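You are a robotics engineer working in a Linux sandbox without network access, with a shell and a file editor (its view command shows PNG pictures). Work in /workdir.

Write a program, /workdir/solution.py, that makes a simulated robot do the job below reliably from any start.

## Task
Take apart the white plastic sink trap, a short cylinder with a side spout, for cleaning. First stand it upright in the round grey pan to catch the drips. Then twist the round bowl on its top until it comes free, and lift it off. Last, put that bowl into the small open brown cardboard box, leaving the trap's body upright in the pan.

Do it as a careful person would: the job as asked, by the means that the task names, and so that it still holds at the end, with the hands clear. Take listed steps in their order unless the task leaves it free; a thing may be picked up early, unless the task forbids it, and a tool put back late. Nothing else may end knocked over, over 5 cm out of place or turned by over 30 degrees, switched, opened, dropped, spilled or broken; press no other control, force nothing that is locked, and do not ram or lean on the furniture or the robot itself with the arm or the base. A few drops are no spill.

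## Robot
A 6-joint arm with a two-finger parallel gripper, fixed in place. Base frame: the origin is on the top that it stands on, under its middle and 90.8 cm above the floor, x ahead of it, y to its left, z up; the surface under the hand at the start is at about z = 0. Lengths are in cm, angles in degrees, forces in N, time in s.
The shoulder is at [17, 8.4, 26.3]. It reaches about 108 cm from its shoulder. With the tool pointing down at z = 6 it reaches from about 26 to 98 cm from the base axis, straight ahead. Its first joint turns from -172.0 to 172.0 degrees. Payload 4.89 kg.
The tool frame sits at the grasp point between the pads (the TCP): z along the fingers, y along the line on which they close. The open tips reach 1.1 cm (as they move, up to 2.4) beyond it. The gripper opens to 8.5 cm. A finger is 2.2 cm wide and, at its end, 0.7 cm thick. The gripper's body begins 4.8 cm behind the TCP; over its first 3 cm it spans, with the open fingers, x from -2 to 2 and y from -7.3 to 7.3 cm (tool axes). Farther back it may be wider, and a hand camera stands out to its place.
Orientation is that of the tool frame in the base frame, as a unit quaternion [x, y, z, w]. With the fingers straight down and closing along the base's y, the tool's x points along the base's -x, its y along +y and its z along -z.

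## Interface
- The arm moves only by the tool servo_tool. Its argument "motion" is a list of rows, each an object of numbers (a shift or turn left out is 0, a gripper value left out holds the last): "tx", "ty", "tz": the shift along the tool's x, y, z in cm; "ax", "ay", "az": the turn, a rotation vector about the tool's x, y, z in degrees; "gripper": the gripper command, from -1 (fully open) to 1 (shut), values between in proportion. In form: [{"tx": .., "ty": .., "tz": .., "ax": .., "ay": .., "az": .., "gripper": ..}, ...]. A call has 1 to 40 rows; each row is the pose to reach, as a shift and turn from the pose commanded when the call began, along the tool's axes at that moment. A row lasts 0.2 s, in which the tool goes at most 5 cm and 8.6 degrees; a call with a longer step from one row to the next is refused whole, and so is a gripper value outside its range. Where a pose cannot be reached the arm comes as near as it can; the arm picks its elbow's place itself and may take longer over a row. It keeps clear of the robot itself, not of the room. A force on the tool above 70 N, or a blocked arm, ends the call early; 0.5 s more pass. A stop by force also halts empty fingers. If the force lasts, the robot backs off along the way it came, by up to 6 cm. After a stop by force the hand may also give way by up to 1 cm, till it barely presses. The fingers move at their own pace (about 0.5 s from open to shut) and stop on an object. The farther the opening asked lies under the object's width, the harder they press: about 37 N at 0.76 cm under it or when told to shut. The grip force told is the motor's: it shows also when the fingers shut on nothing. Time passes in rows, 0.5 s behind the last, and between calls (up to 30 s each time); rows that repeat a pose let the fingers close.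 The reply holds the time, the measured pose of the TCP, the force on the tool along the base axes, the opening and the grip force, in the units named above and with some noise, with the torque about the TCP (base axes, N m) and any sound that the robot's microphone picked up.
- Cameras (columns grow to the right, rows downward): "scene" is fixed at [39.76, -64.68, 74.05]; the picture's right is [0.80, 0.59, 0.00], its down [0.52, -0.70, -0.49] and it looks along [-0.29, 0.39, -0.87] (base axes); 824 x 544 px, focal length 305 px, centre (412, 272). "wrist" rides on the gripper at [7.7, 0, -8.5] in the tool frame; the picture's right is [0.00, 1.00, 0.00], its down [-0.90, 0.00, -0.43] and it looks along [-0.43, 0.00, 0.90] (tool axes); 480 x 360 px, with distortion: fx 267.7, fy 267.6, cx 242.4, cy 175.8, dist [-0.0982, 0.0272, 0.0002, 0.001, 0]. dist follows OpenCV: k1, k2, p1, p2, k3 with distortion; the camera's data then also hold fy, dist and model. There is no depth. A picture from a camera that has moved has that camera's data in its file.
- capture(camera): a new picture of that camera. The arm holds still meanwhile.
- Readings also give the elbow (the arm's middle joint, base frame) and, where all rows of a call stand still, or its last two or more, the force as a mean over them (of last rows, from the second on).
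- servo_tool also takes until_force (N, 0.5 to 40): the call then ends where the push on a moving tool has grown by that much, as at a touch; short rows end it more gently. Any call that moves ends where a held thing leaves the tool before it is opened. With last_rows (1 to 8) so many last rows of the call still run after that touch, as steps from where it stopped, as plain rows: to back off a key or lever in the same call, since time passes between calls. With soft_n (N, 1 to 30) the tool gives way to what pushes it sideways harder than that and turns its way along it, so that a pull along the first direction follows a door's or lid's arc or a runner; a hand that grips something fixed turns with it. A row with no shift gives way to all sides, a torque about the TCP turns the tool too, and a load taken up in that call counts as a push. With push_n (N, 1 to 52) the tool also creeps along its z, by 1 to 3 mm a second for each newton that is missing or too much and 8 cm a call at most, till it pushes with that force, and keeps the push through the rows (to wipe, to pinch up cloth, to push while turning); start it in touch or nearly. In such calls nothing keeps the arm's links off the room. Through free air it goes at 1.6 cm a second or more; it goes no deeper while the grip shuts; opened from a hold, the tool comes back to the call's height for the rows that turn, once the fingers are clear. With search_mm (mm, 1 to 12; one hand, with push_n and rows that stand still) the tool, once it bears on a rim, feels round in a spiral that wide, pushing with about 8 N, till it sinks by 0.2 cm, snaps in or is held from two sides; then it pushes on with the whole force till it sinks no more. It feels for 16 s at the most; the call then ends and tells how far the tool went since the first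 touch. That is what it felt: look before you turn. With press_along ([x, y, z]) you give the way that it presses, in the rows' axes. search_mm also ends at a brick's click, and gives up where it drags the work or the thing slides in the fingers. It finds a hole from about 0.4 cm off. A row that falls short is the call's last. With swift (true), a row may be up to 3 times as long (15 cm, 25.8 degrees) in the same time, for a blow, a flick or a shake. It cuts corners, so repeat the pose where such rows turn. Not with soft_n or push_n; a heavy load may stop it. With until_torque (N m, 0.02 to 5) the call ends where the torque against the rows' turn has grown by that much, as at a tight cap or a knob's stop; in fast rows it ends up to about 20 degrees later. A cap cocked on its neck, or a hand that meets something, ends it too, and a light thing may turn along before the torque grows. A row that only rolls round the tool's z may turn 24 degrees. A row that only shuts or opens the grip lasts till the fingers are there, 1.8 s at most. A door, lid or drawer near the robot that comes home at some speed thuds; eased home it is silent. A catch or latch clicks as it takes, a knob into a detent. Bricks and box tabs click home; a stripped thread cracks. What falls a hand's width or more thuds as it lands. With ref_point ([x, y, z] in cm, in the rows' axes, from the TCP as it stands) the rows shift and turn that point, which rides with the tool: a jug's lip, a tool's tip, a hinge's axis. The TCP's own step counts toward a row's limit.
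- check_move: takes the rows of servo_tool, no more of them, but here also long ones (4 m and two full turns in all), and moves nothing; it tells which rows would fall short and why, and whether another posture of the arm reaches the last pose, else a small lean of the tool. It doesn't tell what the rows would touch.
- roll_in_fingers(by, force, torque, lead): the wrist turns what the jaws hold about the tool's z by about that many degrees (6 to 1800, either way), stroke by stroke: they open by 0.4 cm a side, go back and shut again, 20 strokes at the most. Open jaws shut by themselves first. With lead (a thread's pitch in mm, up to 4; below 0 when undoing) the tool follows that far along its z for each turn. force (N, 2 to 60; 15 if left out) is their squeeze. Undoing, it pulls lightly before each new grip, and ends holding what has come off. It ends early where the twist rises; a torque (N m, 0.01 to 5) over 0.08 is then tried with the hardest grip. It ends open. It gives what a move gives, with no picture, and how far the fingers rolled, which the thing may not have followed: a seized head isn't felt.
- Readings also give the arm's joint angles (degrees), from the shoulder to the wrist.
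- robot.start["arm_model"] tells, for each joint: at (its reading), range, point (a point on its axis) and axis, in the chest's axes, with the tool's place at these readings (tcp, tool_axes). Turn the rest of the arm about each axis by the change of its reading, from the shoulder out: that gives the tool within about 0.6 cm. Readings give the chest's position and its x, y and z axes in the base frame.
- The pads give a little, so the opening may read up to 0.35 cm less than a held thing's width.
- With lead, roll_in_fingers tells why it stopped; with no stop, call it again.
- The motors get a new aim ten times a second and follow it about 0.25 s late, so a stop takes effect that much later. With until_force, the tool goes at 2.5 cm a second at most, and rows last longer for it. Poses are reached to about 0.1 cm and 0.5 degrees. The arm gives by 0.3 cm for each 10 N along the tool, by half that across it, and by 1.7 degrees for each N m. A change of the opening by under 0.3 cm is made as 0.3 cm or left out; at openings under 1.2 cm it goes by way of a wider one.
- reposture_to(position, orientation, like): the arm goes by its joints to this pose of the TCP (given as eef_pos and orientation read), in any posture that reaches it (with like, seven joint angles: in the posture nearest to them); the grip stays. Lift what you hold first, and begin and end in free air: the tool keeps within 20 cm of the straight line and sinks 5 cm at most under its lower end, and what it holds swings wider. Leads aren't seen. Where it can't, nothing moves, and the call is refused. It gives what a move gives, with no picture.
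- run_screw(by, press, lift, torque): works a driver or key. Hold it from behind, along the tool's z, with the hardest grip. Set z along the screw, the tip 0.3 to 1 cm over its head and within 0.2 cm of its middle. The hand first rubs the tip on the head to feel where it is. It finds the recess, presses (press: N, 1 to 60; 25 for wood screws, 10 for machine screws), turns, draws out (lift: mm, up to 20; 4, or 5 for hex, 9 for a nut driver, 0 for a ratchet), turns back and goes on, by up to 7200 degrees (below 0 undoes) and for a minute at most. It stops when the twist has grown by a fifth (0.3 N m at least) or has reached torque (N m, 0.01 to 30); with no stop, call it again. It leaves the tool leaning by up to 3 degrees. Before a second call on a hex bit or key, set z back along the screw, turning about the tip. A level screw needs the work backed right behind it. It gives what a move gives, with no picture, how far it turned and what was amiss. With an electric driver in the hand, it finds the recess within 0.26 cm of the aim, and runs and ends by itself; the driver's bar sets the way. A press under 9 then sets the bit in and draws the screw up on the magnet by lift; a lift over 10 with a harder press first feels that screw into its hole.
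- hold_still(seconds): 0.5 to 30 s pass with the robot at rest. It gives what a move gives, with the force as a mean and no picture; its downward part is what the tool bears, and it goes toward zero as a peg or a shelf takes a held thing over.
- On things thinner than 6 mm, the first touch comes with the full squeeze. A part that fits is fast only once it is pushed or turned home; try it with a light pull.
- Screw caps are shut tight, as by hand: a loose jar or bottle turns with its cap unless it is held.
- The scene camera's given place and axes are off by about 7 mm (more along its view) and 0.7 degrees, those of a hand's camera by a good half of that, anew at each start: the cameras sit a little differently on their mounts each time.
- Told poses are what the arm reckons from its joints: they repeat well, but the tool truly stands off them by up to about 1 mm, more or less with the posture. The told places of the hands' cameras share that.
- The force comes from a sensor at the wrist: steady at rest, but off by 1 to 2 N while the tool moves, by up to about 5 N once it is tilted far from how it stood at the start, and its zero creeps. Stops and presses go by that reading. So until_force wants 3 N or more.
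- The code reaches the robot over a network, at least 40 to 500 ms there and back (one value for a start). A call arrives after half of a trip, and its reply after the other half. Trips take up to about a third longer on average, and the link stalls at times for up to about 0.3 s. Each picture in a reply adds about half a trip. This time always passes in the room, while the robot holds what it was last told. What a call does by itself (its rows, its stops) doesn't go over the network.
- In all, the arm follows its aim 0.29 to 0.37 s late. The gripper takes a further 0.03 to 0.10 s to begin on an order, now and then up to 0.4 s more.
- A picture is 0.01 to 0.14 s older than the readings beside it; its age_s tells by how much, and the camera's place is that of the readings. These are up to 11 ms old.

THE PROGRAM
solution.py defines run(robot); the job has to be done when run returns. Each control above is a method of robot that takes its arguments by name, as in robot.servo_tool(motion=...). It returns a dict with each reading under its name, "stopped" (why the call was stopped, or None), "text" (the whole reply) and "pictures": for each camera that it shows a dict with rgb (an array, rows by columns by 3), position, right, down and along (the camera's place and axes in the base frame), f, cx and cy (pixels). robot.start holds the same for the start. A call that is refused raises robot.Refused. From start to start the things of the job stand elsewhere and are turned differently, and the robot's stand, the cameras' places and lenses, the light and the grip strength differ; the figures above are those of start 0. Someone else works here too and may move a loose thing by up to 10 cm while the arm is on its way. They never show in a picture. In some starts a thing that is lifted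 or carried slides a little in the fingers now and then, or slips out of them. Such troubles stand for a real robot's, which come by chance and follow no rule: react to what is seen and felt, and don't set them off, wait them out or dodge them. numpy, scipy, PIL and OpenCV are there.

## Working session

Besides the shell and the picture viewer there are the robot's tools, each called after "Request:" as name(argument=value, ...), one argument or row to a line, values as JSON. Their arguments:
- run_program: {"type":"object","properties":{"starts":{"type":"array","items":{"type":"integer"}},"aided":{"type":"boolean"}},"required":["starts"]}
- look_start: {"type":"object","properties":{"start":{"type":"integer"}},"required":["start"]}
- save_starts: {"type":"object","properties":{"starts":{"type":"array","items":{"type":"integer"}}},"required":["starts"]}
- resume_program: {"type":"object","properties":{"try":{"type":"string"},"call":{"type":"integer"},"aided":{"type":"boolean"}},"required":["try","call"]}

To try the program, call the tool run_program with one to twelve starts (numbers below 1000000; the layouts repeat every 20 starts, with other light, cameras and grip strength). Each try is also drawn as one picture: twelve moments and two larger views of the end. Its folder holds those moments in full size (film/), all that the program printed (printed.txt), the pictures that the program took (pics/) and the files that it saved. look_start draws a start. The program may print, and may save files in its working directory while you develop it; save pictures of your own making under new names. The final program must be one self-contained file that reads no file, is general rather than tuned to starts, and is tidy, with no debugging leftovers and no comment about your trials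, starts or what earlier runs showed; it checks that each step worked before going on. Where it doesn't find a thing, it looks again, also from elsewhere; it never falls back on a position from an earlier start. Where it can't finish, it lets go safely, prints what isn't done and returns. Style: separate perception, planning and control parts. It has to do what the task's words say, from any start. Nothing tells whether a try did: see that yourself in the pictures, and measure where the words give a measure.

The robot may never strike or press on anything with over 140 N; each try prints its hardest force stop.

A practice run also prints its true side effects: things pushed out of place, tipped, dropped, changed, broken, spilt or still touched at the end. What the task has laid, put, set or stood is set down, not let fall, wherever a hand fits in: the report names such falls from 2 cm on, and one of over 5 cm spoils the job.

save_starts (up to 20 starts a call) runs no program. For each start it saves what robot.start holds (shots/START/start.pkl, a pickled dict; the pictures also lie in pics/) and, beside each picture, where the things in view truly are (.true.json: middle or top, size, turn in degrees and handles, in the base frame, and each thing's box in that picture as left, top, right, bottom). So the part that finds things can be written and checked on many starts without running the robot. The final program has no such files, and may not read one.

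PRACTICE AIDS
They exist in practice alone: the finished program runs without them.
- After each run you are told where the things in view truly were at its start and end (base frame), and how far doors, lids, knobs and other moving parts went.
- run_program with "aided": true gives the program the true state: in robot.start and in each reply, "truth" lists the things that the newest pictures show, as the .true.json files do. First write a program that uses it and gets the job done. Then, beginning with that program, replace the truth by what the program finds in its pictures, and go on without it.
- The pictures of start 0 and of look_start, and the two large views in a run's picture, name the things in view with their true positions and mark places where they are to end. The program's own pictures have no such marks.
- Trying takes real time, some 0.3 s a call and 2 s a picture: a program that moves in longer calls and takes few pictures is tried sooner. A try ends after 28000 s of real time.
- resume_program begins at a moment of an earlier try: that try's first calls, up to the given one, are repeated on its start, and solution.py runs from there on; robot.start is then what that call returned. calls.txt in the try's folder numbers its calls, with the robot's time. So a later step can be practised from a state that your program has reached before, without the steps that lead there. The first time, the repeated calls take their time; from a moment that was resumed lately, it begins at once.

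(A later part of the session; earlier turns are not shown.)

```bash
cd /workdir && cat src/p1*.py src/p2*.py
```

```text
"""Take a sink trap apart: stand it in the pan, unscrew its bowl, put the bowl in the box.

Lengths are in cm, angles in degrees, forces in N and torques in N m, all in the base frame
unless a name says otherwise.
"""
from collections import namedtuple

import cv2
import numpy as np
from scipy.spatial import ConvexHull
from scipy.spatial.transform import Rotation

# ======================================================================================
# Geometry
# ======================================================================================

UP = np.array([0.0, 0.0, 1.0])


def wrap(angle):
    return (angle + 180.0) % 360.0 - 180.0


def toward(heading):
    """The level unit vector of a heading."""
    return np.array([np.cos(np.radians(heading)), np.sin(np.radians(heading)), 0.0])


def heading_of(vector):
    return np.degrees(np.arctan2(vector[1], vector[0]))


def at_height(point, z):
    return np.array([point[0], point[1], z])


def apart(a, b):
    """The level distance between two points."""
    return np.hypot(a[0] - b[0], a[1] - b[1])


def yawed(angle):
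    return Rotation.from_euler("z", angle, degrees=True).as_matrix()


class Pose(namedtuple("Pose", "origin axes")):
    """A frame: its origin, and its axes as the columns of a matrix."""

    def out(self, points):
        return np.asarray(points, float) @ self.axes.T + self.origin

    def into(self, points):
        return (np.asarray(points, float) - self.origin) @ self.axes

    def carrying(self, inner):
        """The pose of a frame that is given in this one."""
        return Pose(self.out(inner.origin), self.axes @ inner.axes)

    def relative(self, outer):
        """Another frame as this one sees it."""
        return Pose(self.into(outer.origin), self.axes.T @ outer.axes)

    def nudged(self, step):
        """Shifted by step[:3] and turned about its origin by the rotation vector step[3:]."""
        return Pose(self.origin + step[:3], cv2.Rodrigues(np.radians(step[3:]))[0] @ self.axes)

    @property
    def yaw(self):
        return heading_of(self.axes[:, 0])

    @property
    def tilt(self):
        return np.degrees(np.arccos(np.clip(self.axes[2, 2], -1.0, 1.0)))


def ring(radius, z, sides=24):
    angles = np.linspace(0.0, 2 * np.pi, sides, endpoint=False)
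    return np.c_[radius * np.cos(angles), radius * np.sin(angles), np.full(sides, z)]


def drum(radius, bottom, top):
    return np.r_[ring(radius, bottom), ring(radius, top)]


def block(xs, ys, zs):
    return np.array([[x, y, z] for x in xs for y in ys for z in zs], float)


def sheet(corners, thickness):
    return np.r_[np.array(corners, float), np.add(corners, thickness)]


class Shape:
    """A rigid thing as a union of convex parts, which can tell the edges that an eye sees."""

    def __init__(self, parts, outline_only, spacing=0.9):
        self.parts = parts
        self.outline_only = outline_only
        self.corners = np.vstack(parts)
        self.planes, samples = [], []
        for part in parts:
            hull = ConvexHull(part)
            self.planes.append(np.unique(hull.equations.round(6), axis=0))
            for face, neighbours in enumerate(hull.neighbors):
                for k, other in enumerate(neighbours):
                    left, right = hull.equations[face, :3], hull.equations[other, :3]
                    if other < face or left @ right > 0.9999:
                        continue
                    a, b = part[np.delete(hull.simplices[face], k)]
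                    length = np.linalg.norm(b - a)
                    count = int(np.ceil(length / spacing))
                    samples += [np.r_[a + (b - a) * (i + 0.5) / count, (b - a) / length, left, right]
                                for i in range(count) if length > 0.4]
        self.points, self.tangents, self.left, self.right = np.split(np.array(samples), 4, axis=1)
        self.sharp = np.sum(self.left * self.right, axis=1) < 0.6

    def gap(self, points):
        """About how far the nearest of these points stays outside the shape."""
        return min(np.max(points @ planes[:, :3].T + planes[:, 3], axis=1).min() for planes in self.planes)

    def blocks(self, eye, points, farthest):
        """Which rays from the eye to the points meet a part within that share of their length."""
        hit = np.zeros(len(points), bool)
        for planes in self.planes:
            height = planes[:, :3] @ eye + planes[:, 3]
            slope = (points - eye) @ planes[:, :3].T + 1e-12
            crossing = -height / slope
            enter = np.where(slope < 0, crossing, 0.0).max(1)
            leave = np.where(slope > 0, crossing, np.inf).min(1)
            hit |= (enter < leave) & (enter < farthest)
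        return hit

    def edges(self, eye):
        """Points and tangents of the edges seen from the eye, all in the shape's own frame.

        On the outline, the tangents run clockwise as the eye sees them.
        """
        sight = eye - self.points
        left, right = np.sum(self.left * sight, 1) > 0, np.sum(self.right * sight, 1) > 0
        keep = left != right
        if not self.outline_only:
            keep |= left & right & self.sharp
        points, tangents = self.points[keep], self.tangents[keep]
        outward = np.cross(sight[keep], tangents)
        sense = np.sign(np.sum(outward * (self.left + self.right)[keep], 1))[:, None]
        if self.outline_only:
            outward *= sense / np.linalg.norm(outward, axis=1, keepdims=True)
            hidden = self.blocks(eye, points + 0.12 * outward, np.inf)
        else:
            hidden = self.blocks(eye, points + 0.03 * (self.left + self.right)[keep], 1.0)
        return points[~hidden], (tangents * sense)[~hidden]


# ======================================================================================
# The things of the job
# ======================================================================================

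BOWL_RADIUS, BOWL_HEIGHT = 3.41, 4.5
TRAP_HEIGHT, NECK_HEIGHT, NECK_RADIUS = 10.0, 7.0, 2.8
BOWL_SEAT = 5.7                  # height of the bowl's lower edge on the body, half unscrewed
BOWL_FLATS = 14                  # on the shut trap, one of them faces at right angles to the spout
PAN_RADIUS, PAN_HEIGHT, PAN_FLOOR = 7.9, 5.1, 0.4
BOX_HALF_WIDTH, BOX_HALF_LENGTH, BOX_RIM, BOX_TOP = 4.65, 7.35, 8.7, 13.3
FULL_OPENING = 8.5
SLIDE_ALLOWANCE = 1.5            # how far a held thing may have slid down between the fingers

Thing = namedtuple("Thing", "shape pose")    # the hand's load has its pose in the tool's frame


def body_parts():
    """Flange, barrel and spout. The origin is under the axis, and the spout points along x."""
    spout = drum(1.77, 0.0, 7.4)[:, ::-1] + 3.27 * UP
    return [drum(3.5, 0.0, 0.8), drum(NECK_RADIUS, 0.0, NECK_HEIGHT), spout]


def box_parts():
    """Walls, floor, a long flap that leans in over the +x wall and a torn one on the +y end."""
    x, y, rim, card = BOX_HALF_WIDTH, BOX_HALF_LENGTH, BOX_RIM, 0.25
    parts = [block((-x, x), (-y, y), (0.0, 0.4))]
    for side in (-1, 1):
        parts.append(block((side * x, side * (x - card)), (-y, y), (0.0, rim)))
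        parts.append(block((-x, x), (side * y, side * (y - card)), (0.0, rim)))
    parts.append(sheet([(x, -6.9, rim), (x, 6.9, rim), (3.68, 6.9, 12.6), (3.68, -6.9, 12.6)],
                       (-card, 0.0, -0.06)))
    for piece in ([(-4.5, rim), (0.1, rim), (0.1, 13.0), (-4.5, 13.0)],
                  [(0.1, rim), (4.5, rim), (4.5, 10.6), (0.1, 11.4)]):
        parts.append(sheet([(u, y + 0.35 * (z - rim), z) for u, z in piece], (0.0, -card, 0.08)))
    return parts


BODY = Shape(body_parts(), outline_only=True)
TRAP = Shape(body_parts() + [drum(BOWL_RADIUS, TRAP_HEIGHT - BOWL_HEIGHT, TRAP_HEIGHT)], outline_only=True)
BOWL = Shape([drum(BOWL_RADIUS, 0.0, BOWL_HEIGHT)], outline_only=True)
PAN = Shape([np.r_[ring(6.6, 0.0), ring(PAN_RADIUS, PAN_HEIGHT)]], outline_only=False)
BOX = Shape(box_parts(), outline_only=False)
```

```bash
cd /workdir && cat src/p3*.py
```

```text
# ======================================================================================
# Perception
# ======================================================================================

SLIDING = (0, 1)                 # which numbers of Pose.nudged a fit may change
ON_TABLE = (0, 1, 5)
FREE = (0, 1, 2, 3, 4, 5)
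MOUNT_ERROR = np.array([0.3, 0.3, 0.4, 0.4, 0.4, 0.4])
EDGE_CONTRAST = 1.6              # Lab units a pixel at which an edge counts half
LEAST_SEEN = 0.45                # the share of its edges that a thing must show for a full score
WARMTH = np.array([0.0, 1.0, 0.5])   # the direction from grey to brown in Lab

Match = namedtuple("Match", "score pose")
Sighting = namedtuple("Sighting", "shape pose freedoms views")


def sample(image, pixels):
    flat = pixels.reshape(-1, 1, 2).astype(np.float32)
    rows = [cv2.remap(image, flat[i:i + 30000], None, cv2.INTER_LINEAR)
            for i in range(0, len(flat), 30000)]
    return np.vstack(rows).reshape(pixels.shape[:-1] + image.shape[2:])


def saturate(contrast):
    contrast = np.maximum(contrast, 0.0) ** 2
    return contrast / (contrast + EDGE_CONTRAST ** 2)


def ramp(value, low, high):
    return np.clip((value - low) / (high - low), 0.0, 1.0)


class View:
    """One picture with its camera. The mount is a correction shared by that camera's views."""

    def __init__(self, picture, mount, cover=()):
        self.told = Pose(np.array(picture["position"], float),
                         np.array([picture[k] for k in ("right", "down", "along")], float).T)
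        self.mount = mount
        self.focal = np.array([picture["f"], picture.get("fy", picture["f"])])
        self.centre = np.array([picture["cx"], picture["cy"]])
        self.distortion = np.array(picture.get("dist", np.zeros(5)), float)
        rgb = np.asarray(picture["rgb"], np.float32) / 255.0
        self.lab = cv2.GaussianBlur(cv2.cvtColor(rgb, cv2.COLOR_RGB2Lab), (0, 0), 0.9)
        gain = np.float32([1.0, 1.5, 1.5]) / 8
        self.gx = cv2.Sobel(self.lab, cv2.CV_32F, 1, 0) * gain
        self.gy = cv2.Sobel(self.lab, cv2.CV_32F, 0, 1) * gain
        self.open = np.zeros(rgb.shape[:2], np.float32)
        self.open[3:-3, 3:-3] = 1.0
        for corners in cover:
            outline = cv2.convexHull(self.project(corners).astype(np.int32))
            cv2.fillConvexPoly(self.open, outline, 0.0)
        colours = self.lab[self.open > 0][::7]
        coolest = np.argsort(colours @ WARMTH)[:2 * len(colours) // 5]
        self.bench = np.median(colours[coolest], axis=0)
        self.maps = {}

    def camera(self, change=0.0):
        shift, turn = np.split(self.mount + change, 2)
        return Pose(self.told.out(shift), self.told.axes @ cv2.Rodrigues(np.radians(turn))[0])

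    def project(self, points, change=0.0):
        local = self.camera(change).into(points)
        depth = np.maximum(local[..., 2], 1.0)
        x, y = np.clip(local[..., 0] / depth, -3, 3), np.clip(local[..., 1] / depth, -3, 3)
        k1, k2, p1, p2, k3 = self.distortion
        r2 = x * x + y * y
        radial = 1 + r2 * (k1 + r2 * (k2 + r2 * k3))
        bent = np.stack([x * radial + 2 * p1 * x * y + p2 * (r2 + 2 * x * x),
                         y * radial + 2 * p2 * x * y + p1 * (r2 + 2 * y * y)], -1)
        return bent * self.focal + self.centre

    def scale_at(self, point):
        """Pixels to a centimetre."""
        return self.focal[0] / max(self.camera().into(point)[2], 1.0)

    def contrast(self, gx, gy, normals, bright):
        """How clear an edge with these normals is; a bright thing has to darken along them."""
        nx, ny = normals[..., 0:1], normals[..., 1:2]
        through, along = gx * nx + gy * ny, gy * nx - gx * ny
        if bright:
            return -through[..., 0] - np.abs(along[..., 0])
        return np.linalg.norm(through, axis=-1) - 1.5 * np.linalg.norm(along, axis=-1)

    def edge_maps(self, bright, slack):
        """For 16 directions of the normal, how clear an edge lies within slack pixels."""
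        if (bright, slack) not in self.maps:
            disc = cv2.getStructuringElement(cv2.MORPH_ELLIPSE, (2 * slack + 1, 2 * slack + 1))
            normals = np.float32(ring(1.0, 0.0, 16)[:16 if bright else 8, :2])
            maps = [cv2.dilate(saturate(self.contrast(self.gx, self.gy, normal, bright)), disc)
                    for normal in normals]
            self.maps[bright, slack] = np.float16(maps if bright else 2 * maps)
        return self.maps[bright, slack]

    def trace(self, shape, pose):
        """The shape's seen edge points, their pixels and normals, and their shares of the length."""
        points, tangents = shape.edges(pose.into(self.camera().origin))
        pixels = self.project(pose.out(points))
        run = self.project(pose.out(points + 0.1 * tangents)) - pixels
        length = np.linalg.norm(run, axis=1) + 1e-9
        return points, pixels, np.c_[run[:, 1], -run[:, 0]] / length[:, None], length / length.sum()

    def probe(self, shape, pose, reach):
        """Look across each edge of the shape for the picture's edge, up to reach pixels away."""
        points, pixels, normals, shares = self.trace(shape, pose)
        offsets = np.arange(-reach - 1, reach + 2)
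        spots = pixels[:, None] + offsets[:, None] * normals[:, None]
        profile = self.contrast(sample(self.gx, spots), sample(self.gy, spots), normals[:, None],
                                shape.outline_only)
        before, middle, after = profile[:, :-2], profile[:, 1:-1], profile[:, 2:]
        peaks = np.where((middle >= before) & (middle >= after), np.maximum(middle, 0.0), 0.0)
        best = np.argmax(np.sqrt(peaks) * np.exp(-(offsets[1:-1] / reach) ** 2), axis=1)
        before, middle, after, peak = (a[np.arange(len(best)), best]
                                       for a in (before, middle, after, peaks))
        finer = np.clip(0.5 * (after - before) / (2 * middle - before - after + 1e-6), -0.5, 0.5)
        in_sight = sample(self.open, spots).min(1) > 0.99
        return points, pixels, normals, shares * in_sight, offsets[1:-1][best] + finer, saturate(peak)


def fit(sightings, reaches=(8, 6, 4, 3, 2, 2), mount=None):
    """Move the sightings' poses until their shapes' edges lie on those of the pictures.

    With a mount, that is corrected too, in place.
    """
    poses = [sighting.pose for sighting in sightings]
    starts = np.cumsum([0] + [len(sighting.freedoms) for sighting in sightings])
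    size = starts[-1] + (0 if mount is None else 6)
    steps = 0.01 * np.eye(6)
    for reach in reaches:
        normal, right = np.eye(size) * 0.05, np.zeros(size)
        for i, (shape, _, freedoms, views) in enumerate(sightings):
            for view in views:
                points, pixels, normals, shares, misses, clarity = view.probe(shape, poses[i], reach)
                moved = [view.project(poses[i].nudged(steps[k]).out(points)) for k in freedoms]
                columns = list(range(starts[i], starts[i + 1]))
                if mount is not None:
                    moved += [view.project(poses[i].out(points), step) for step in steps]
                    columns += range(size - 6, size)
                slopes = np.sum((np.array(moved) - pixels) * normals, axis=2) / 0.01
                weights = 60 * shares * clarity / (1 + (2.5 * misses / reach) ** 2)
                normal[np.ix_(columns, columns)] += (slopes * weights) @ slopes.T
                right[columns] += slopes @ (weights * misses)
        if mount is not None:
            normal[-6:, -6:] += np.diag(MOUNT_ERROR ** -2.0)
            right[-6:] -= mount / MOUNT_ERROR ** 2
        change = np.linalg.solve(normal, right)
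        for i, sighting in enumerate(sightings):
            step = np.zeros(6)
            step[list(sighting.freedoms)] = change[starts[i]:starts[i + 1]]
            poses[i] = poses[i].nudged(step)
        if mount is not None:
            mount += change[-6:]
    return poses


def edge_score(shape, pose, view):
    """The share of the shape's edges in sight that the picture confirms."""
    _, _, _, shares, misses, clarity = view.probe(shape, pose, 2)
    return np.sum(shares * clarity * np.exp(-(misses / 2.0) ** 2)) / max(shares.sum(), LEAST_SEEN)


def hand_cover(tool, opening, load):
    """Convex solids that hide the scene from the hand's camera: the fingers and what they hold."""
    half, tip = opening / 2, 1.5 + 1.3 * np.sqrt(max(0.0, 1 - opening / FULL_OPENING))
    solids = []
    for side in (-1, 1):
        knuckle = block((-1.6, 1.6), (side * (half - 0.3), side * (half + 1.6)), [-2.3])
        solids.append(np.r_[knuckle, block((-1.4, 1.4), (side * (half - 0.3), side * (half + 1.0)), [tip])])
        solids.append(np.r_[knuckle, block((-2.2, 2.2), (0.0, side * 8.0), [-5.2])])
    if load is not None:
        for part in load.shape.parts:
            points = load.pose.out(part + 0.08 * (part - part.mean(0)))
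            solids.append(np.r_[points, points + SLIDE_ALLOWANCE * UP])
    return [tool.out(solid) for solid in solids]
```

```bash
cd /workdir && cat src/p4*.py src/p5*.py
```

```text
# ---- Searching a picture ----------------------------------------------------------------

WORK_RANGE = (25.0, 102.0)       # distances from the base at which things are looked for
WORK_SECTOR = 75.0               # and how far to either side of straight ahead
TILE, GRID = 8.0, 0.8


def is_white(inside, around, bench):
    chroma = np.linalg.norm(inside[..., 1:] - bench[1:], axis=-1)
    return ramp(inside[..., 0] / (around[..., 0] + 1.0), 1.0, 1.2) * ramp(chroma, 18.0, 11.0)


def is_steel_grey(inside, around, bench):
    chroma = np.linalg.norm(inside[..., 1:] - bench[1:], axis=-1)
    return (ramp(around[..., 2] - inside[..., 2], -3.0, 0.0) * ramp(chroma, 16.0, 11.0)
            * ramp(inside[..., 0] / (around[..., 0] + 1.0), 0.45, 0.65))


def is_brown(inside, around, bench):
    return (ramp((inside - bench) @ WARMTH, 1.0, 4.0)
            * ramp(inside[..., 0] / (around[..., 0] + 1.0), 1.1, 0.9))


def standing(step, z=0.0):
    return [Pose(z * UP, yawed(yaw)) for yaw in np.arange(0.0, 360.0, step)]


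def lying(span, rolls):
    """Ways for a round thing to lie on its side, rolled about its own axis by these angles."""
    return [Pose(BOWL_RADIUS * UP, Rotation.from_euler("ZYZ", [yaw, 90, roll], degrees=True).as_matrix())
            for yaw in np.arange(0.0, span, 15.0) for roll in rolls]


class Sought(namedtuple("Sought", "name shape stances freedoms colour heart core clear trust")):
    """What to look for.

    The stances are lists of likely poses, each list at one height. The colour test compares a disc
    of radius core, at height heart on the thing's axis, with a ring of radius clear around it.
    A close view is believed from the score trust on.
    """

    def heart_at(self, pose):
        return pose.out(self.heart * UP)


A_PAN = Sought("pan", PAN, [standing(360.0)], SLIDING, is_steel_grey, PAN_HEIGHT, 6.8, 12.0, 0.5)
A_BOX = Sought("box", BOX, [standing(7.5)], ON_TABLE, is_brown, BOX_RIM, 4.6, 14.0, 0.4)
A_TRAP = Sought("trap", TRAP, [standing(15.0), lying(360.0, (-77, 77))], FREE, is_white, 7.7, 2.4, 9.0, 0.6)
A_BODY = Sought("body", BODY, [standing(15.0), lying(360.0, (-77, 77))], FREE, is_white, 5.0, 2.0, 9.0, 0.6)
A_BOWL = Sought("bowl", BOWL, [standing(360.0), standing(360.0, BOWL_SEAT + PAN_FLOOR), lying(180.0, (0,))],
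                FREE, is_white, BOWL_HEIGHT / 2, 2.2, 7.0, 0.43)


def colour_score(sought, view, hearts):
    """How well the colours at and around these points suit what is sought."""
    colours = []
    for pattern in (np.r_[ring(sought.core, 0.0, 14), ring(sought.core / 2, 0.0, 7)],
                    ring(sought.clear, -hearts[0, 2] / 2, 16)):
        pixels = view.project(hearts[:, None] + pattern)
        seen = sample(view.open, pixels) > 0.5
        ranked = np.sort(np.where(seen[..., None], sample(view.lab, pixels), 1e3), axis=1)
        colours.append(ranked[np.arange(len(hearts)), seen.sum(1) // 2])
    return sought.colour(*colours, view.bench)


def appraise(sought, pose, view):
    return edge_score(sought.shape, pose, view) * colour_score(sought, view, sought.heart_at(pose)[None])[0]


def tiles_in_sight(view, around, radius):
    rungs = np.arange(-np.ceil(radius / TILE), np.ceil(radius / TILE) + 1) * TILE
    offsets = block(rungs, rungs, [0.0])
    tiles = offsets[np.linalg.norm(offsets, axis=1) < radius + TILE / 2] + around
    distance = np.linalg.norm(tiles[:, :2], axis=1)
    spots = view.project(tiles) / view.open.shape[::-1]
    return tiles[(distance > WORK_RANGE[0]) & (distance < WORK_RANGE[1])
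                 & (np.abs(heading_of(tiles.T)) < WORK_SECTOR)
                 & np.all((spots > -0.2) & (spots < 1.2), axis=1)]


def rough_matches(sought, stances, view, around, radius):
    """The best place for each stance in each tile of the surface, by edge directions alone."""
    steps = np.arange(-TILE / 2, TILE / 2, GRID)
    shifts = block(steps, steps, [0.0])
    last = np.array(view.open.shape[::-1]) - 1
    for tile in tiles_in_sight(view, around + sought.heart_at(stances[0])[2] * UP, radius):
        colour = colour_score(sought, view, tile + shifts)
        likely, colour = shifts[colour > 0.4], colour[colour > 0.4]
        if not len(likely):
            continue
        slack = int(np.clip(round(0.55 * GRID * view.scale_at(tile)), 1, 8))
        maps = view.edge_maps(sought.shape.outline_only, slack)
        for stance in stances:
            pose = Pose(tile - stance.axes[:, 2] * sought.heart, stance.axes)
            points, _, normals, shares = view.trace(sought.shape, pose)
            picked = np.searchsorted(np.cumsum(shares), np.linspace(0.005, 0.995, 64))
            turn = np.arctan2(normals[picked, 1], normals[picked, 0]) / (2 * np.pi)
            spots = view.project(pose.out(points[picked]) + likely[:, None])
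            u, v = np.moveaxis(np.clip(spots.round().astype(int), 0, last), -1, 0)
            seen = view.open[v, u]
            found = maps[np.round(turn * len(maps)).astype(int) % len(maps), v, u] * seen
            scores = colour * found.sum(1) / np.maximum(seen.sum(1), 64 * LEAST_SEEN)
            yield Match(scores.max(), Pose(pose.origin + likely[scores.argmax()], pose.axes))


def distinct(matches, count, gap, angle):
    """The best matches that differ from each other in place or in turn."""
    kept = []
    for match in sorted(matches, key=lambda m: -m.score):
        if len(kept) < count and all(
                apart(match.pose.origin, other.pose.origin) > gap
                or np.trace(match.pose.axes.T @ other.pose.axes) < 1 + 2 * np.cos(np.radians(angle))
                for other in kept):
            kept.append(match)
    return kept


def refine(sought, seed, view):
    """Fit a pose to one view, which tells its place and turn but hardly its height and tilt."""
    freedoms = [k for k in sought.freedoms if k in ON_TABLE]
    pose = fit([Sighting(sought.shape, seed, freedoms, [view])])[0]
    return Match(appraise(sought, pose, view), pose)


def search(sought, view, around=np.zeros(3), radius=WORK_RANGE[1]):
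    """Plausible matches for the sought thing on the level surface around a point, best first."""
    rough = [match for stances in sought.stances
             for match in distinct(rough_matches(sought, stances, view, around, radius), 10, 2.0, 25.0)]
    view.maps.clear()
    matches = distinct([refine(sought, match.pose, view) for match in rough], 3, 4.0, 40.0)
    return [match for match in matches if match.score > 0.6 * sought.trust]


def likely_places(sought, view):
    return [sought.heart_at(match.pose) for match in distinct(search(sought, view), 2, 6.0, 180.0)]


def find_again(shape, pose, view):
    """The best match within about a centimetre of a known pose."""
    seeds = [Pose(pose.origin + shift, pose.axes) for shift in np.r_[[np.zeros(3)], ring(0.7, 0.0, 6)]]
    poses = [fit([Sighting(shape, seed, SLIDING, [view])])[0] for seed in seeds]
    return max((Match(edge_score(shape, pose, view), pose) for pose in poses), key=lambda m: m.score)


class Layout:
    """Where the things were last seen from several sides. These views also calibrate the camera."""

    def __init__(self):
        self.mount = np.zeros(6)
        self.sightings = {}

    def __getitem__(self, sought):
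        return self.sightings[sought.name].pose

    def enter(self, sought, views, seeds):
        """Fit each seed to all the views, and keep the best if it is convincing."""
        before = self.mount.copy()
        best_score, best = sought.trust, None
        for seed in seeds:
            trial = {**self.sightings, sought.name: Sighting(sought.shape, seed, sought.freedoms, views)}
            poses = fit(list(trial.values()), (8, 8, 6, 6, 4, 3, 2, 2), self.mount)
            trial = {name: trial[name]._replace(pose=pose) for name, pose in zip(trial, poses)}
            scores = sorted(appraise(sought, trial[sought.name].pose, view) for view in views)
            score = np.average(scores, weights=[0.5] + [1.0] * (len(views) - 1))
            if score > best_score:
                best_score, best = score, (trial, self.mount.copy())
            self.mount[:] = before
        if best is not None:
            self.sightings, self.mount[:] = best
        return best is not None


# ======================================================================================
# Planning
# ======================================================================================

FINGERS_DOWN = np.diag([-1.0, 1.0, -1.0])
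ROLL_RANGE = 168.0               # how far the heading may lie from the arm's swing
VIEW_REACH = 88.0
DEEP_GRIP, SHALLOW_GRIP = 2.65, 1.1      # depths of the TCP under a thing's top
APPROACH = 9.0                   # length of the straight way to and from a grip
SPOUT_ROOM = 2.05                # the trap's axis stands this far from the pan's middle
SPOUT_SKEW = 25.0                # and its spout this far round toward the wall that is to stop it
BOX_SPOT = np.array([-0.42, 0.0, 0.0])   # the middle of the gap beside the box's flap
AMPLE_GAP = 2.0

# Points on the open hand's outside, in the tool's frame.
HAND = np.vstack([block((-1.1, 0.0, 1.1), (-5.1, -4.3, 4.3, 5.1), np.arange(-2.0, 1.5, 0.8)),
                  block((-1.5, 0.0, 1.5), (-6.4, -5.5, 5.5, 6.4), (-4.2, -3.4, -2.6)),
                  block((-2.0, 0.0, 2.0), np.linspace(-7.3, 7.3, 15), (-7.8, -6.3, -4.8)),
                  block((5.0, 7.5, 10.0), (-2.5, 0.0, 2.5), (-10.0, -7.5))])


class Aim(namedtuple("Aim", "point heading lean")):
    """A pose of the tool: its camera looks toward the heading, and its fingers lean that way."""

    @property
    def pose(self):
        turn = Rotation.from_euler("ZY", [self.heading, -self.lean], degrees=True)
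        return Pose(self.point, turn.as_matrix() @ FINGERS_DOWN)

    def at(self, z):
        return self._replace(point=at_height(self.point, z))

    def backed(self, distance):
        return self._replace(point=self.pose.out(-distance * UP))

    def blended(self, other, share):
        return Aim(*(mine + share * (theirs - mine) for mine, theirs in zip(self, other)))


def swing(point):
    """The first joint's angle when the hand is over the point."""
    x, y = point[0] - 6.0, point[1]
    return np.degrees(np.arctan2(y, x) - np.arcsin(min(13.4 / np.hypot(x, y), 1.0)))


def wound(point, heading):
    """The nearest heading that the wrist can take over the point."""
    return swing(point) + np.clip(wrap(heading - swing(point)), -ROLL_RANGE, ROLL_RANGE)


def reach_below(load):
    """How far the fingers or their load may hang under the TCP."""
    if load is None:
        return 2.4
    return np.max(load.pose.out(load.shape.corners)[:, 2]) + SLIDE_ALLOWANCE


def travel_height(load):
    """The TCP's height at which everything on the table is cleared."""
    return BOX_TOP + 1.0 + reach_below(load)


def clearance(points, obstacles):
    return min([AMPLE_GAP] + [thing.shape.gap(thing.pose.into(points)) for thing in obstacles])


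def viewpoint(target, turn, load):
    """From where the hand's camera sees the target clear of the fingers and their load."""
    heading = swing(target) + turn
    point = target + (-1.8 if load is None else 5.0) * toward(heading)
    point[:2] *= min(1.0, VIEW_REACH / np.linalg.norm(point[:2]))
    height = target[2] + (17.0 if turn else 22.0)
    return Aim(at_height(point, max(height, travel_height(load))), heading, 0.0)


def overview(azimuth):
    return Aim(55.0 * toward(azimuth) + 42.0 * UP, azimuth, -10.0)


def flat_headings(trap):
    """Headings at which the jaws lie on two flats of the shut trap's bowl."""
    return trap.yaw + 360.0 / BOWL_FLATS * np.arange(BOWL_FLATS)


def grip_from_above(point, headings, favourite, obstacles):
    """Of these headings, one that leaves the hand room and lies near the favourite."""
    aims = [Aim(point, wound(point, heading), 0.0) for heading in headings]
    return max(aims, key=lambda aim: clearance(aim.pose.out(HAND), obstacles)
               - 0.002 * abs(aim.heading - favourite))


def plan_trap_grip(sought, pose, obstacles):
    """A grip on the top of the trap or of its body; on a fallen one, a grip that can raise it."""
    top = np.max(sought.shape.corners[:, 2])
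    if pose.tilt < 8.0:
        point = pose.out((top - DEEP_GRIP) * UP) if sought is A_TRAP else pose.out((top - 0.8) * UP)
        return grip_from_above(point, flat_headings(pose), wound(point, pose.yaw), obstacles)
    point = pose.out((top - (BOWL_HEIGHT / 2 if sought is A_TRAP else 0.9)) * UP)
    return Aim(point, wound(point, heading_of(-pose.axes[:, 2])), min(pose.tilt, 30.0)).backed(0.3)


def plan_bowl_grip(bowl, favourite, obstacles):
    """A grip across the bowl, along its axis or square to it, shallow enough to enter the box."""
    middle = bowl.out(BOWL_HEIGHT / 2 * UP)
    axis = bowl.axes[:, 2] * np.sign(bowl.axes[2, 2])
    tilt = min(bowl.tilt, 180.0 - bowl.tilt)
    end = middle + (BOWL_HEIGHT / 2 - SHALLOW_GRIP) * axis
    if tilt < 8.0:
        return grip_from_above(end, np.arange(0.0, 360.0, 10.0), wound(end, favourite), obstacles)
    if tilt < 45.0:
        return Aim(end, wound(end, heading_of(axis)), -tilt)
    return Aim(middle, wound(middle, heading_of(-axis)), tilt - 90.0).backed(0.4)


def plan_pan_spot(load, heading, pan, box):
    """Where the tool is when its load stands in the pan, with room to twist it beside the box."""
    axis = load.pose.axes[:, 2]
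    lean = np.degrees(np.arctan2(-axis[0], -axis[2]))
    options = []
    for turn in np.arange(-ROLL_RANGE, ROLL_RANGE + 1.0, 6.0):
        aim = Aim(np.zeros(3), swing(pan.origin) + turn, lean)
        held = aim.pose.carrying(load.pose)
        foot = at_height(pan.origin, PAN_FLOOR) - SPOUT_ROOM * toward(held.yaw - SPOUT_SKEW)
        aim = aim._replace(point=foot - held.origin)
        swept = np.r_[aim.pose.out(HAND), foot + ring(7.5, 12.0, 48)]
        options.append((clearance(swept, [Thing(BOX, box)]) - 0.002 * abs(aim.heading - heading), aim))
    return max(options, key=lambda option: option[0])[1]


def height_over_pan(load):
    return PAN_HEIGHT + 0.8 + reach_below(load)


def carry_height(start, goal, load, box):
    """The goal's own height, unless the box is in the way or the load has to be tipped."""
    points = np.r_[HAND, load.pose.out(load.shape.corners) + SLIDE_ALLOWANCE * UP]
    way = [start.at(goal.point[2]).blended(goal, share).pose.out(points) for share in np.linspace(0, 1, 20)]
    if abs(start.lean - goal.lean) < 10.0 and clearance(np.vstack(way), [Thing(BOX, box)]) > 1.0:
        return goal.point[2]
    return travel_height(load)


def plan_box_spot(load, box):
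    """Where the tool is when the bowl is on the box's floor, with the fingers along the box."""
    spot = box.out(BOX_SPOT)
    aim = Aim(np.zeros(3), wound(spot, box.yaw), 0.0)
    held = aim.pose.carrying(load.pose).out(load.shape.corners)
    return aim._replace(point=spot - at_height(held.mean(0), held[:, 2].min()))


def hard_push(grip_force, failures):
    """As much push as jaws of this strength bear, and more each time that it was too little."""
    return float(min(max(1.5 * grip_force, 30.0) + 5.0 * failures, 50.0))


def stands_in(pan, pose):
    return pose.tilt < 6.0 and apart(pose.origin, pan.origin) < 3.4 and pose.origin[2] < PAN_FLOOR + 0.8


def lies_in(box, bowl):
    x, y, z = np.abs(box.into(bowl.out(BOWL_HEIGHT / 2 * UP)))
    return x < BOX_HALF_WIDTH - 1.5 and y < BOX_HALF_LENGTH - 1.5 and z < BOX_RIM - 2.5
```

```bash
cd /workdir && cat src/p6*.py src/p7*.py
```

```text
# ======================================================================================
# Control
# ======================================================================================

ROW_SHIFT, ROW_TURN = 4.0, 7.5   # the longest step of a row
ARM_STIFFNESS = 19.0             # N a centimetre along the tool
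LIGHT_PUSH = 14.0                # keeps the body still under a loosened bowl
LOOSE_TORQUE = 0.2               # a loosened bowl turns with less than this
WEDGED_OPENING = 7.2             # wider jaws have lost their hold on the bowl's flats
FREEING_TURN = 500.0             # from loosened to well off the thread
TRIES = 6


class Mishap(Exception):
    """A step went wrong in a way that a new look and another try may mend."""


class Stuck(Exception):
    """The job cannot be carried on."""


class Arm:
    """Moves the tool, and keeps track of what it holds."""

    def __init__(self, robot):
        self.robot = robot
        self.reading = robot.start
        self.load = None
        self.source = None       # the aim at which the load was taken
        self.load_width = 0.0

    @property
    def pose(self):
        return Pose(np.array(self.reading["eef_pos"], float),
                    Rotation.from_quat(self.reading["orientation"]).as_matrix())

    @property
    def aim(self):
        """The present aim, with the heading counted as the wrist is wound."""
        heading, lean, _ = Rotation.from_matrix(self.pose.axes @ FINGERS_DOWN).as_euler("ZYX", degrees=True)
        joints = self.reading["joint angles"]
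        winding = joints[0] - joints[-1]
        return Aim(self.pose.origin, winding + wrap(heading - winding), -lean)

    @property
    def opening(self):
        return self.reading["grip_width"]

    def send(self, rows, **options):
        """Run the rows. Tells whether the call was stopped."""
        self.reading = self.robot.servo_tool(motion=rows, **options)
        if self.load is not None and self.opening < self.load_width - 1.5:
            self.load = None
            raise Mishap("the load slipped out of the fingers")
        return bool(self.reading["stopped"])

    def glide(self, aim, step=ROW_SHIFT, **options):
        """Go straight to the aim. Tells whether the arm was stopped on the way."""
        for _ in range(8):
            start, here = self.aim, self.pose
            turn = np.hypot(aim.heading - start.heading, aim.lean - start.lean)
            count = int(np.ceil(max(np.linalg.norm(aim.point - start.point) / step, turn / ROW_TURN, 1)))
            rows = []
            for k in range(min(count, 40 if turn < 150.0 else 20)):
                goal = here.relative(start.blended(aim, (k + 1) / count).pose)
                numbers = np.r_[goal.origin, Rotation.from_matrix(goal.axes).as_rotvec(degrees=True)]
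                rows.append(dict(zip(("tx", "ty", "tz", "ax", "ay", "az"), numbers.tolist())))
            if self.send(rows, **options):
                return True
            if len(rows) == count:
                break
        return False

    def move(self, aim, step=ROW_SHIFT, within=0.15):
        """Go straight to the aim through free air, and make sure of getting there."""
        for _ in range(3):
            if self.glide(aim, step):
                raise Mishap("the arm was stopped on its way")
            if np.linalg.norm(self.pose.origin - aim.point) < within:
                return
        if np.linalg.norm(self.pose.origin - aim.point) > max(within, 0.5):
            raise Mishap("a place is out of the arm's reach")

    def rise(self, height):
        if self.pose.origin[2] < height - 0.3:
            self.move(self.aim.at(height), step=2.5 if self.load is None else 1.2, within=0.5)

    def travel(self, aim, height=None, within=0.15):
        """Go to the aim, crossing at a height that clears the things on the table."""
        height = height or travel_height(self.load)
        self.rise(height)
        if aim.point[2] < height - 0.5:
            self.move(aim.at(height), within=0.5)
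        self.move(aim, within=within)

    def set_opening(self, width):
        self.send([{"gripper": float(np.clip(1.0 - 2.0 * width / FULL_OPENING, -1.0, 1.0))}])

    def grip(self, aim, shape, pose, width):
        """Feel the way in from where the hand hovers, and shut it on a thing of that width."""
        if self.glide(aim, step=1.5, until_force=6):
            raise Mishap("the fingers met something on their way in")
        self.set_opening(0.0)
        if abs(self.opening - width) > 0.6:
            raise Mishap("the fingers did not close on the thing")
        self.load, self.load_width = Thing(shape, self.pose.relative(pose)), self.opening
        self.source = self.aim

    def lower(self, aim, force):
        """Go down until the load bears on something, which has to be at about the aim's height."""
        touched = self.glide(aim.at(aim.point[2] - 1.0), step=0.5, until_force=force)
        if not touched or self.pose.origin[2] > aim.point[2] + 3.6:
            raise Mishap("the load did not come to rest where it should")

    def let_go(self, room=FULL_OPENING):
        """Open the jaws by that much, draw the hand back along its fingers and open it wide."""
        self.load = None
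        self.set_opening(self.opening + room)
        if self.pose.origin[2] < travel_height(None):
            self.move(self.aim.backed(APPROACH), step=2.0, within=1.0)
        if self.opening < FULL_OPENING - 0.3:
            self.rise(travel_height(None))
            self.set_opening(FULL_OPENING)

    def put_back(self):
        self.travel(self.source.at(travel_height(self.load)))
        self.lower(self.source, 4)
        self.let_go()

    def roll_left(self):
        """How far the wrist can still turn anticlockwise."""
        return swing(self.pose.origin) + ROLL_RANGE - self.aim.heading

    def twist(self, angle, rows, push):
        """Turn anticlockwise while pressing down. Gives the torque that holds against it."""
        if self.send([{"az": -angle * (k + 1) / rows} for k in range(rows)], push_n=push):
            raise Mishap("the twist was stopped")
        return -self.reading["ft_torque"][2]

    def loosen(self, push):
        """Twist in small steps under a hard push. Tells whether the thread has surely given."""
        self.twist(0.0, 8, push)
        easy_steps = 0
        while self.roll_left() > 12.0 and self.opening < WEDGED_OPENING:
            if easy_steps == 2:
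                return True
            easy_steps = easy_steps + 1 if self.twist(12.0, 3, push) < LOOSE_TORQUE else 0
        return False

    def unscrew(self, angle):
        """Turn a loosened bowl by up to that angle. Gives the angle, or None if it is still tight."""
        angle = min(angle, self.roll_left())
        steps = int(np.ceil(angle / 85.0))
        self.twist(0.0, 3, LIGHT_PUSH)
        for _ in range(steps):
            if self.twist(angle / steps, 6, LIGHT_PUSH) > LOOSE_TORQUE:
                return None
        return angle

    def stop_pressing(self):
        if self.reading["force"][2] > 3.0:
            self.send([{"tz": -self.reading["force"][2] / ARM_STIFFNESS}])


class Lookout:
    """Takes the pictures in which things are found, and moves the hand's camera for them."""

    def __init__(self, robot, arm, layout):
        self.robot, self.arm, self.layout = robot, arm, layout

    def wrist_view(self):
        picture = self.robot.capture(camera="wrist")["pictures"]["wrist"]
        return View(picture, self.layout.mount, hand_cover(self.arm.pose, self.arm.opening, self.arm.load))

    def scene_view(self):
        return View(self.robot.capture(camera="scene")["pictures"]["scene"], np.zeros(6))

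    def inspect(self, sought, place):
        """Look at a place from three sides. Tells whether the thing is there."""
        views, matches = [], []
        target = at_height(place, sought.heart)
        wound_by = self.arm.aim.heading - swing(target)
        for turn in (80.0, 0.0, -80.0) if wound_by > 0 else (-80.0, 0.0, 80.0):
            self.arm.travel(viewpoint(target, turn, self.arm.load), within=8.0)
            views.append(self.wrist_view())
            matches += search(sought, views[-1], at_height(target, 0.0), 14.0)
            if matches:
                target = sought.heart_at(max(matches, key=lambda m: m.score).pose)
            elif len(views) == 2:
                return False
        return self.layout.enter(sought, views, [match.pose for match in distinct(matches, 5, 1.5, 12.0)])

    def leads(self, sought, places):
        """Places worth a close look: the given ones, then what wider and wider looks turn up."""
        yield from places
        yield from likely_places(sought, self.scene_view())
        for azimuth in (0.0, -45.0, 45.0):
            self.arm.travel(overview(azimuth), within=8.0)
            yield from likely_places(sought, self.wrist_view())
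            yield from likely_places(sought, self.scene_view())

    def locate(self, sought, *places):
        tried = []
        for place in self.leads(sought, places):
            if sum(apart(place, other) < 6.0 for other in tried) < 2:
                if self.inspect(sought, place):
                    return self.layout[sought]
                tried.append(place)
        raise Stuck(f"the {sought.name} is nowhere to be seen")

    def locate_beside(self, sought, neighbour):
        """Find a thing anew, if possible in the pictures just taken of its neighbour."""
        if self.layout.enter(sought, self.layout.sightings[neighbour.name].views, [self.layout[sought]]):
            return self.layout[sought]
        return self.locate(sought, self.layout[sought].origin)

    def last_look(self, sought, pose):
        """Where the thing is, if that is still near the pose."""
        match = find_again(sought.shape, pose, self.wrist_view())
        return match.pose if match.score > sought.trust + 0.05 else None

    def still_there(self, sought):
        seen = self.last_look(sought, self.layout[sought])
        return seen is not None and apart(seen.origin, self.layout[sought].origin) < 0.5

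    def glimpse(self, sought, around):
        """The thing's pose, if one picture from here shows it close to that point."""
        matches = search(sought, self.wrist_view(), around, 3.0)
        if matches and matches[0].score > sought.trust and apart(sought.heart_at(matches[0].pose), around) < 3.0:
            return matches[0].pose
        return None


# ======================================================================================
# The job
# ======================================================================================

class Job:
    """The steps of the job. Each one checks its result, and can be tried again after a mishap."""

    def __init__(self, robot):
        self.robot = robot
        self.arm = Arm(robot)
        self.layout = Layout()
        self.lookout = Lookout(robot, self.arm, self.layout)
        self.expected = {}       # poses of the white things, until a hand has been at them
        self.tight = True
        self.tight_strokes = 0
        self.turn_left = FREEING_TURN

    # ---- Picking up and setting down ----

    def take(self, sought, plan):
        """Grip a white thing as the plan says for its pose, after a last look at it."""
        arm = self.arm
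        pose = self.expected.pop(sought.name, None)
        for _ in range(3):
            if pose is None:
                pose = self.lookout.locate(sought, arm.pose.origin)
            arm.travel(plan(pose).backed(APPROACH))
            pose = self.lookout.last_look(sought, pose)
            if pose is not None:
                grip = plan(pose)
                if np.linalg.norm(grip.backed(APPROACH).point - arm.pose.origin) > 0.3:
                    arm.move(grip.backed(APPROACH))
                arm.grip(grip, sought.shape, pose, 2 * (NECK_RADIUS if sought is A_BODY else BOWL_RADIUS))
                return pose
        raise Mishap(f"the {sought.name} is not where it was seen")

    def carry_to(self, vessel, plan, height):
        """Bring the load over its planned spot in the pan or the box, wherever that is by then."""
        arm, layout = self.arm, self.layout
        seen_twice = False
        for _ in range(4):
            before = layout[vessel]
            spot = plan(before)
            arm.travel(spot.at(height), carry_height(arm.aim, spot.at(height), arm.load, layout[A_BOX]))
            if seen_twice or self.lookout.still_there(vessel):
                return spot
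            seen_twice = apart(self.lookout.locate(vessel, before.origin).origin, before.origin) < 0.5
        raise Mishap(f"the {vessel.name} does not stay in one place")

    def stand_in_pan(self, sought):
        arm, layout = self.arm, self.layout
        if arm.load is None:
            self.take(sought, lambda pose: plan_trap_grip(sought, pose, [Thing(BOX, layout[A_BOX])]))
        spot = self.carry_to(A_PAN, lambda pan: plan_pan_spot(arm.load, arm.source.heading, pan, layout[A_BOX]),
                             height_over_pan(arm.load))
        arm.lower(spot, force=4)
        arm.let_go()
        if not self.is_in_pan(sought, spot.point):
            raise Mishap(f"the {sought.name} is not upright in the pan")

    def take_bowl(self):
        layout = self.layout

        def plan(bowl):
            obstacles = [Thing(BOX, layout[A_BOX])]
            if apart(bowl.origin, layout[A_PAN].origin) > PAN_RADIUS:
                obstacles.append(Thing(PAN, layout[A_PAN]))
            return plan_bowl_grip(bowl, layout[A_BOX].yaw, obstacles)

        bowl = self.take(A_BOWL, plan)
        self.arm.rise(travel_height(self.arm.load))
        return bowl

    def twist_bowl(self):
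        """One stroke of the wrist. Pressing the trap down keeps its body from turning along."""
        arm = self.arm

        def plan(bowl):
            point = bowl.out((BOWL_HEIGHT - DEEP_GRIP) * UP)
            return grip_from_above(point, flat_headings(self.layout[A_TRAP]), swing(point) - ROLL_RANGE, [])

        bowl = self.take(A_BOWL, plan)
        try:
            if self.tight:
                self.tight = not arm.loosen(hard_push(arm.reading["finger_force"], self.tight_strokes))
                self.tight_strokes += self.tight
            if not self.tight:
                turned = arm.unscrew(self.turn_left)
                self.tight = turned is None
                self.turn_left -= turned or 0.0
        finally:
            arm.stop_pressing()
            self.expected[A_BOWL.name] = Pose(at_height(arm.pose.origin, bowl.origin[2]), np.eye(3))
            arm.let_go()

    # ---- Checks ----

    def is_in_pan(self, sought, place):
        pose = self.expected[sought.name] = self.lookout.locate(sought, place)
        return stands_in(self.lookout.locate_beside(A_PAN, sought), pose)

    def is_in_box(self, place):
        pose = self.expected[A_BOWL.name] = self.lookout.locate(A_BOWL, place)
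        return lies_in(self.lookout.locate_beside(A_BOX, A_BOWL), pose)

    # ---- Steps ----

    def survey(self):
        view = View(self.robot.start["pictures"]["scene"], np.zeros(6))
        for sought in (A_BOX, A_PAN, A_TRAP):
            self.lookout.locate(sought, *likely_places(sought, view))
        self.expected[A_TRAP.name] = self.layout[A_TRAP]

    def stand_trap(self):
        self.stand_in_pan(A_TRAP)
        self.expected[A_BOWL.name] = Pose(at_height(self.layout[A_TRAP].origin, PAN_FLOOR + BOWL_SEAT), np.eye(3))

    def free_bowl(self):
        if self.arm.load is not None:
            self.arm.put_back()
        for _ in range(8):
            if self.turn_left > 1.0:
                self.twist_bowl()
        if self.turn_left > 1.0:
            raise Stuck("the bowl does not come loose")
        bowl = self.take_bowl()
        was_seated = bowl.tilt < 8.0 and bowl.origin[2] > BOWL_SEAT - 1.0
        if was_seated and self.lookout.glimpse(A_BODY, at_height(bowl.origin, PAN_FLOOR)) is None:
            self.turn_left = 300.0
            raise Mishap("the body came up with the bowl")

    def box_bowl(self):
        arm = self.arm
        if arm.load is None:
            if self.is_in_box(arm.pose.origin):
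                return
            self.take_bowl()
        spot = self.carry_to(A_BOX, lambda box: plan_box_spot(arm.load, box), travel_height(arm.load))
        arm.lower(spot, force=3)
        arm.let_go(room=0.7)
        arm.rise(22.0)
        bowl = self.lookout.glimpse(A_BOWL, at_height(spot.point, 1.0))
        if bowl is None or not lies_in(self.layout[A_BOX], bowl) or not self.lookout.still_there(A_BOX):
            raise Mishap("the bowl is not clearly in the box")

    def leave_body(self):
        if self.arm.load is not None or not self.is_in_pan(A_BODY, self.layout[A_TRAP].origin):
            self.stand_in_pan(A_BODY)

    # ---- When something goes wrong ----

    def persist(self, step):
        """Run a step until it works. A load that twice cannot be set down is put back first."""
        for attempt in range(TRIES):
            try:
                if attempt and self.arm.load is None:
                    self.arm.let_go()
                elif attempt and attempt % 2 == 0:
                    self.arm.put_back()
                return step()
            except (Mishap, self.robot.Refused) as mishap:
                print(f"Mishap: {mishap}.")
        raise Stuck("too many mishaps")

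    def give_up(self):
        """Set down whatever is held, and take the hand out of the way."""
        for action in ([self.arm.put_back] if self.arm.load is not None else []) + [self.arm.let_go]:
            try:
                action()
            except (Mishap, self.robot.Refused) as mishap:
                print(f"Mishap while letting go: {mishap}.")


def run(robot):
    job = Job(robot)
    steps = [("find the trap, the pan and the box", job.survey),
             ("stand the trap in the pan", job.stand_trap),
             ("twist the bowl free and lift it off", job.free_bowl),
             ("put the bowl in the box", job.box_bowl),
             ("make sure that the body is upright in the pan", job.leave_body)]
    for i, (_, step) in enumerate(steps):
        try:
            job.persist(step)
        except Stuck as reason:
            job.give_up()
            print(f"Stopped: {reason}. Not done: {'; '.join(name for name, _ in steps[i:])}.")
            return
    print("Done: the bowl is in the box, and the body stands upright in the pan.")
```

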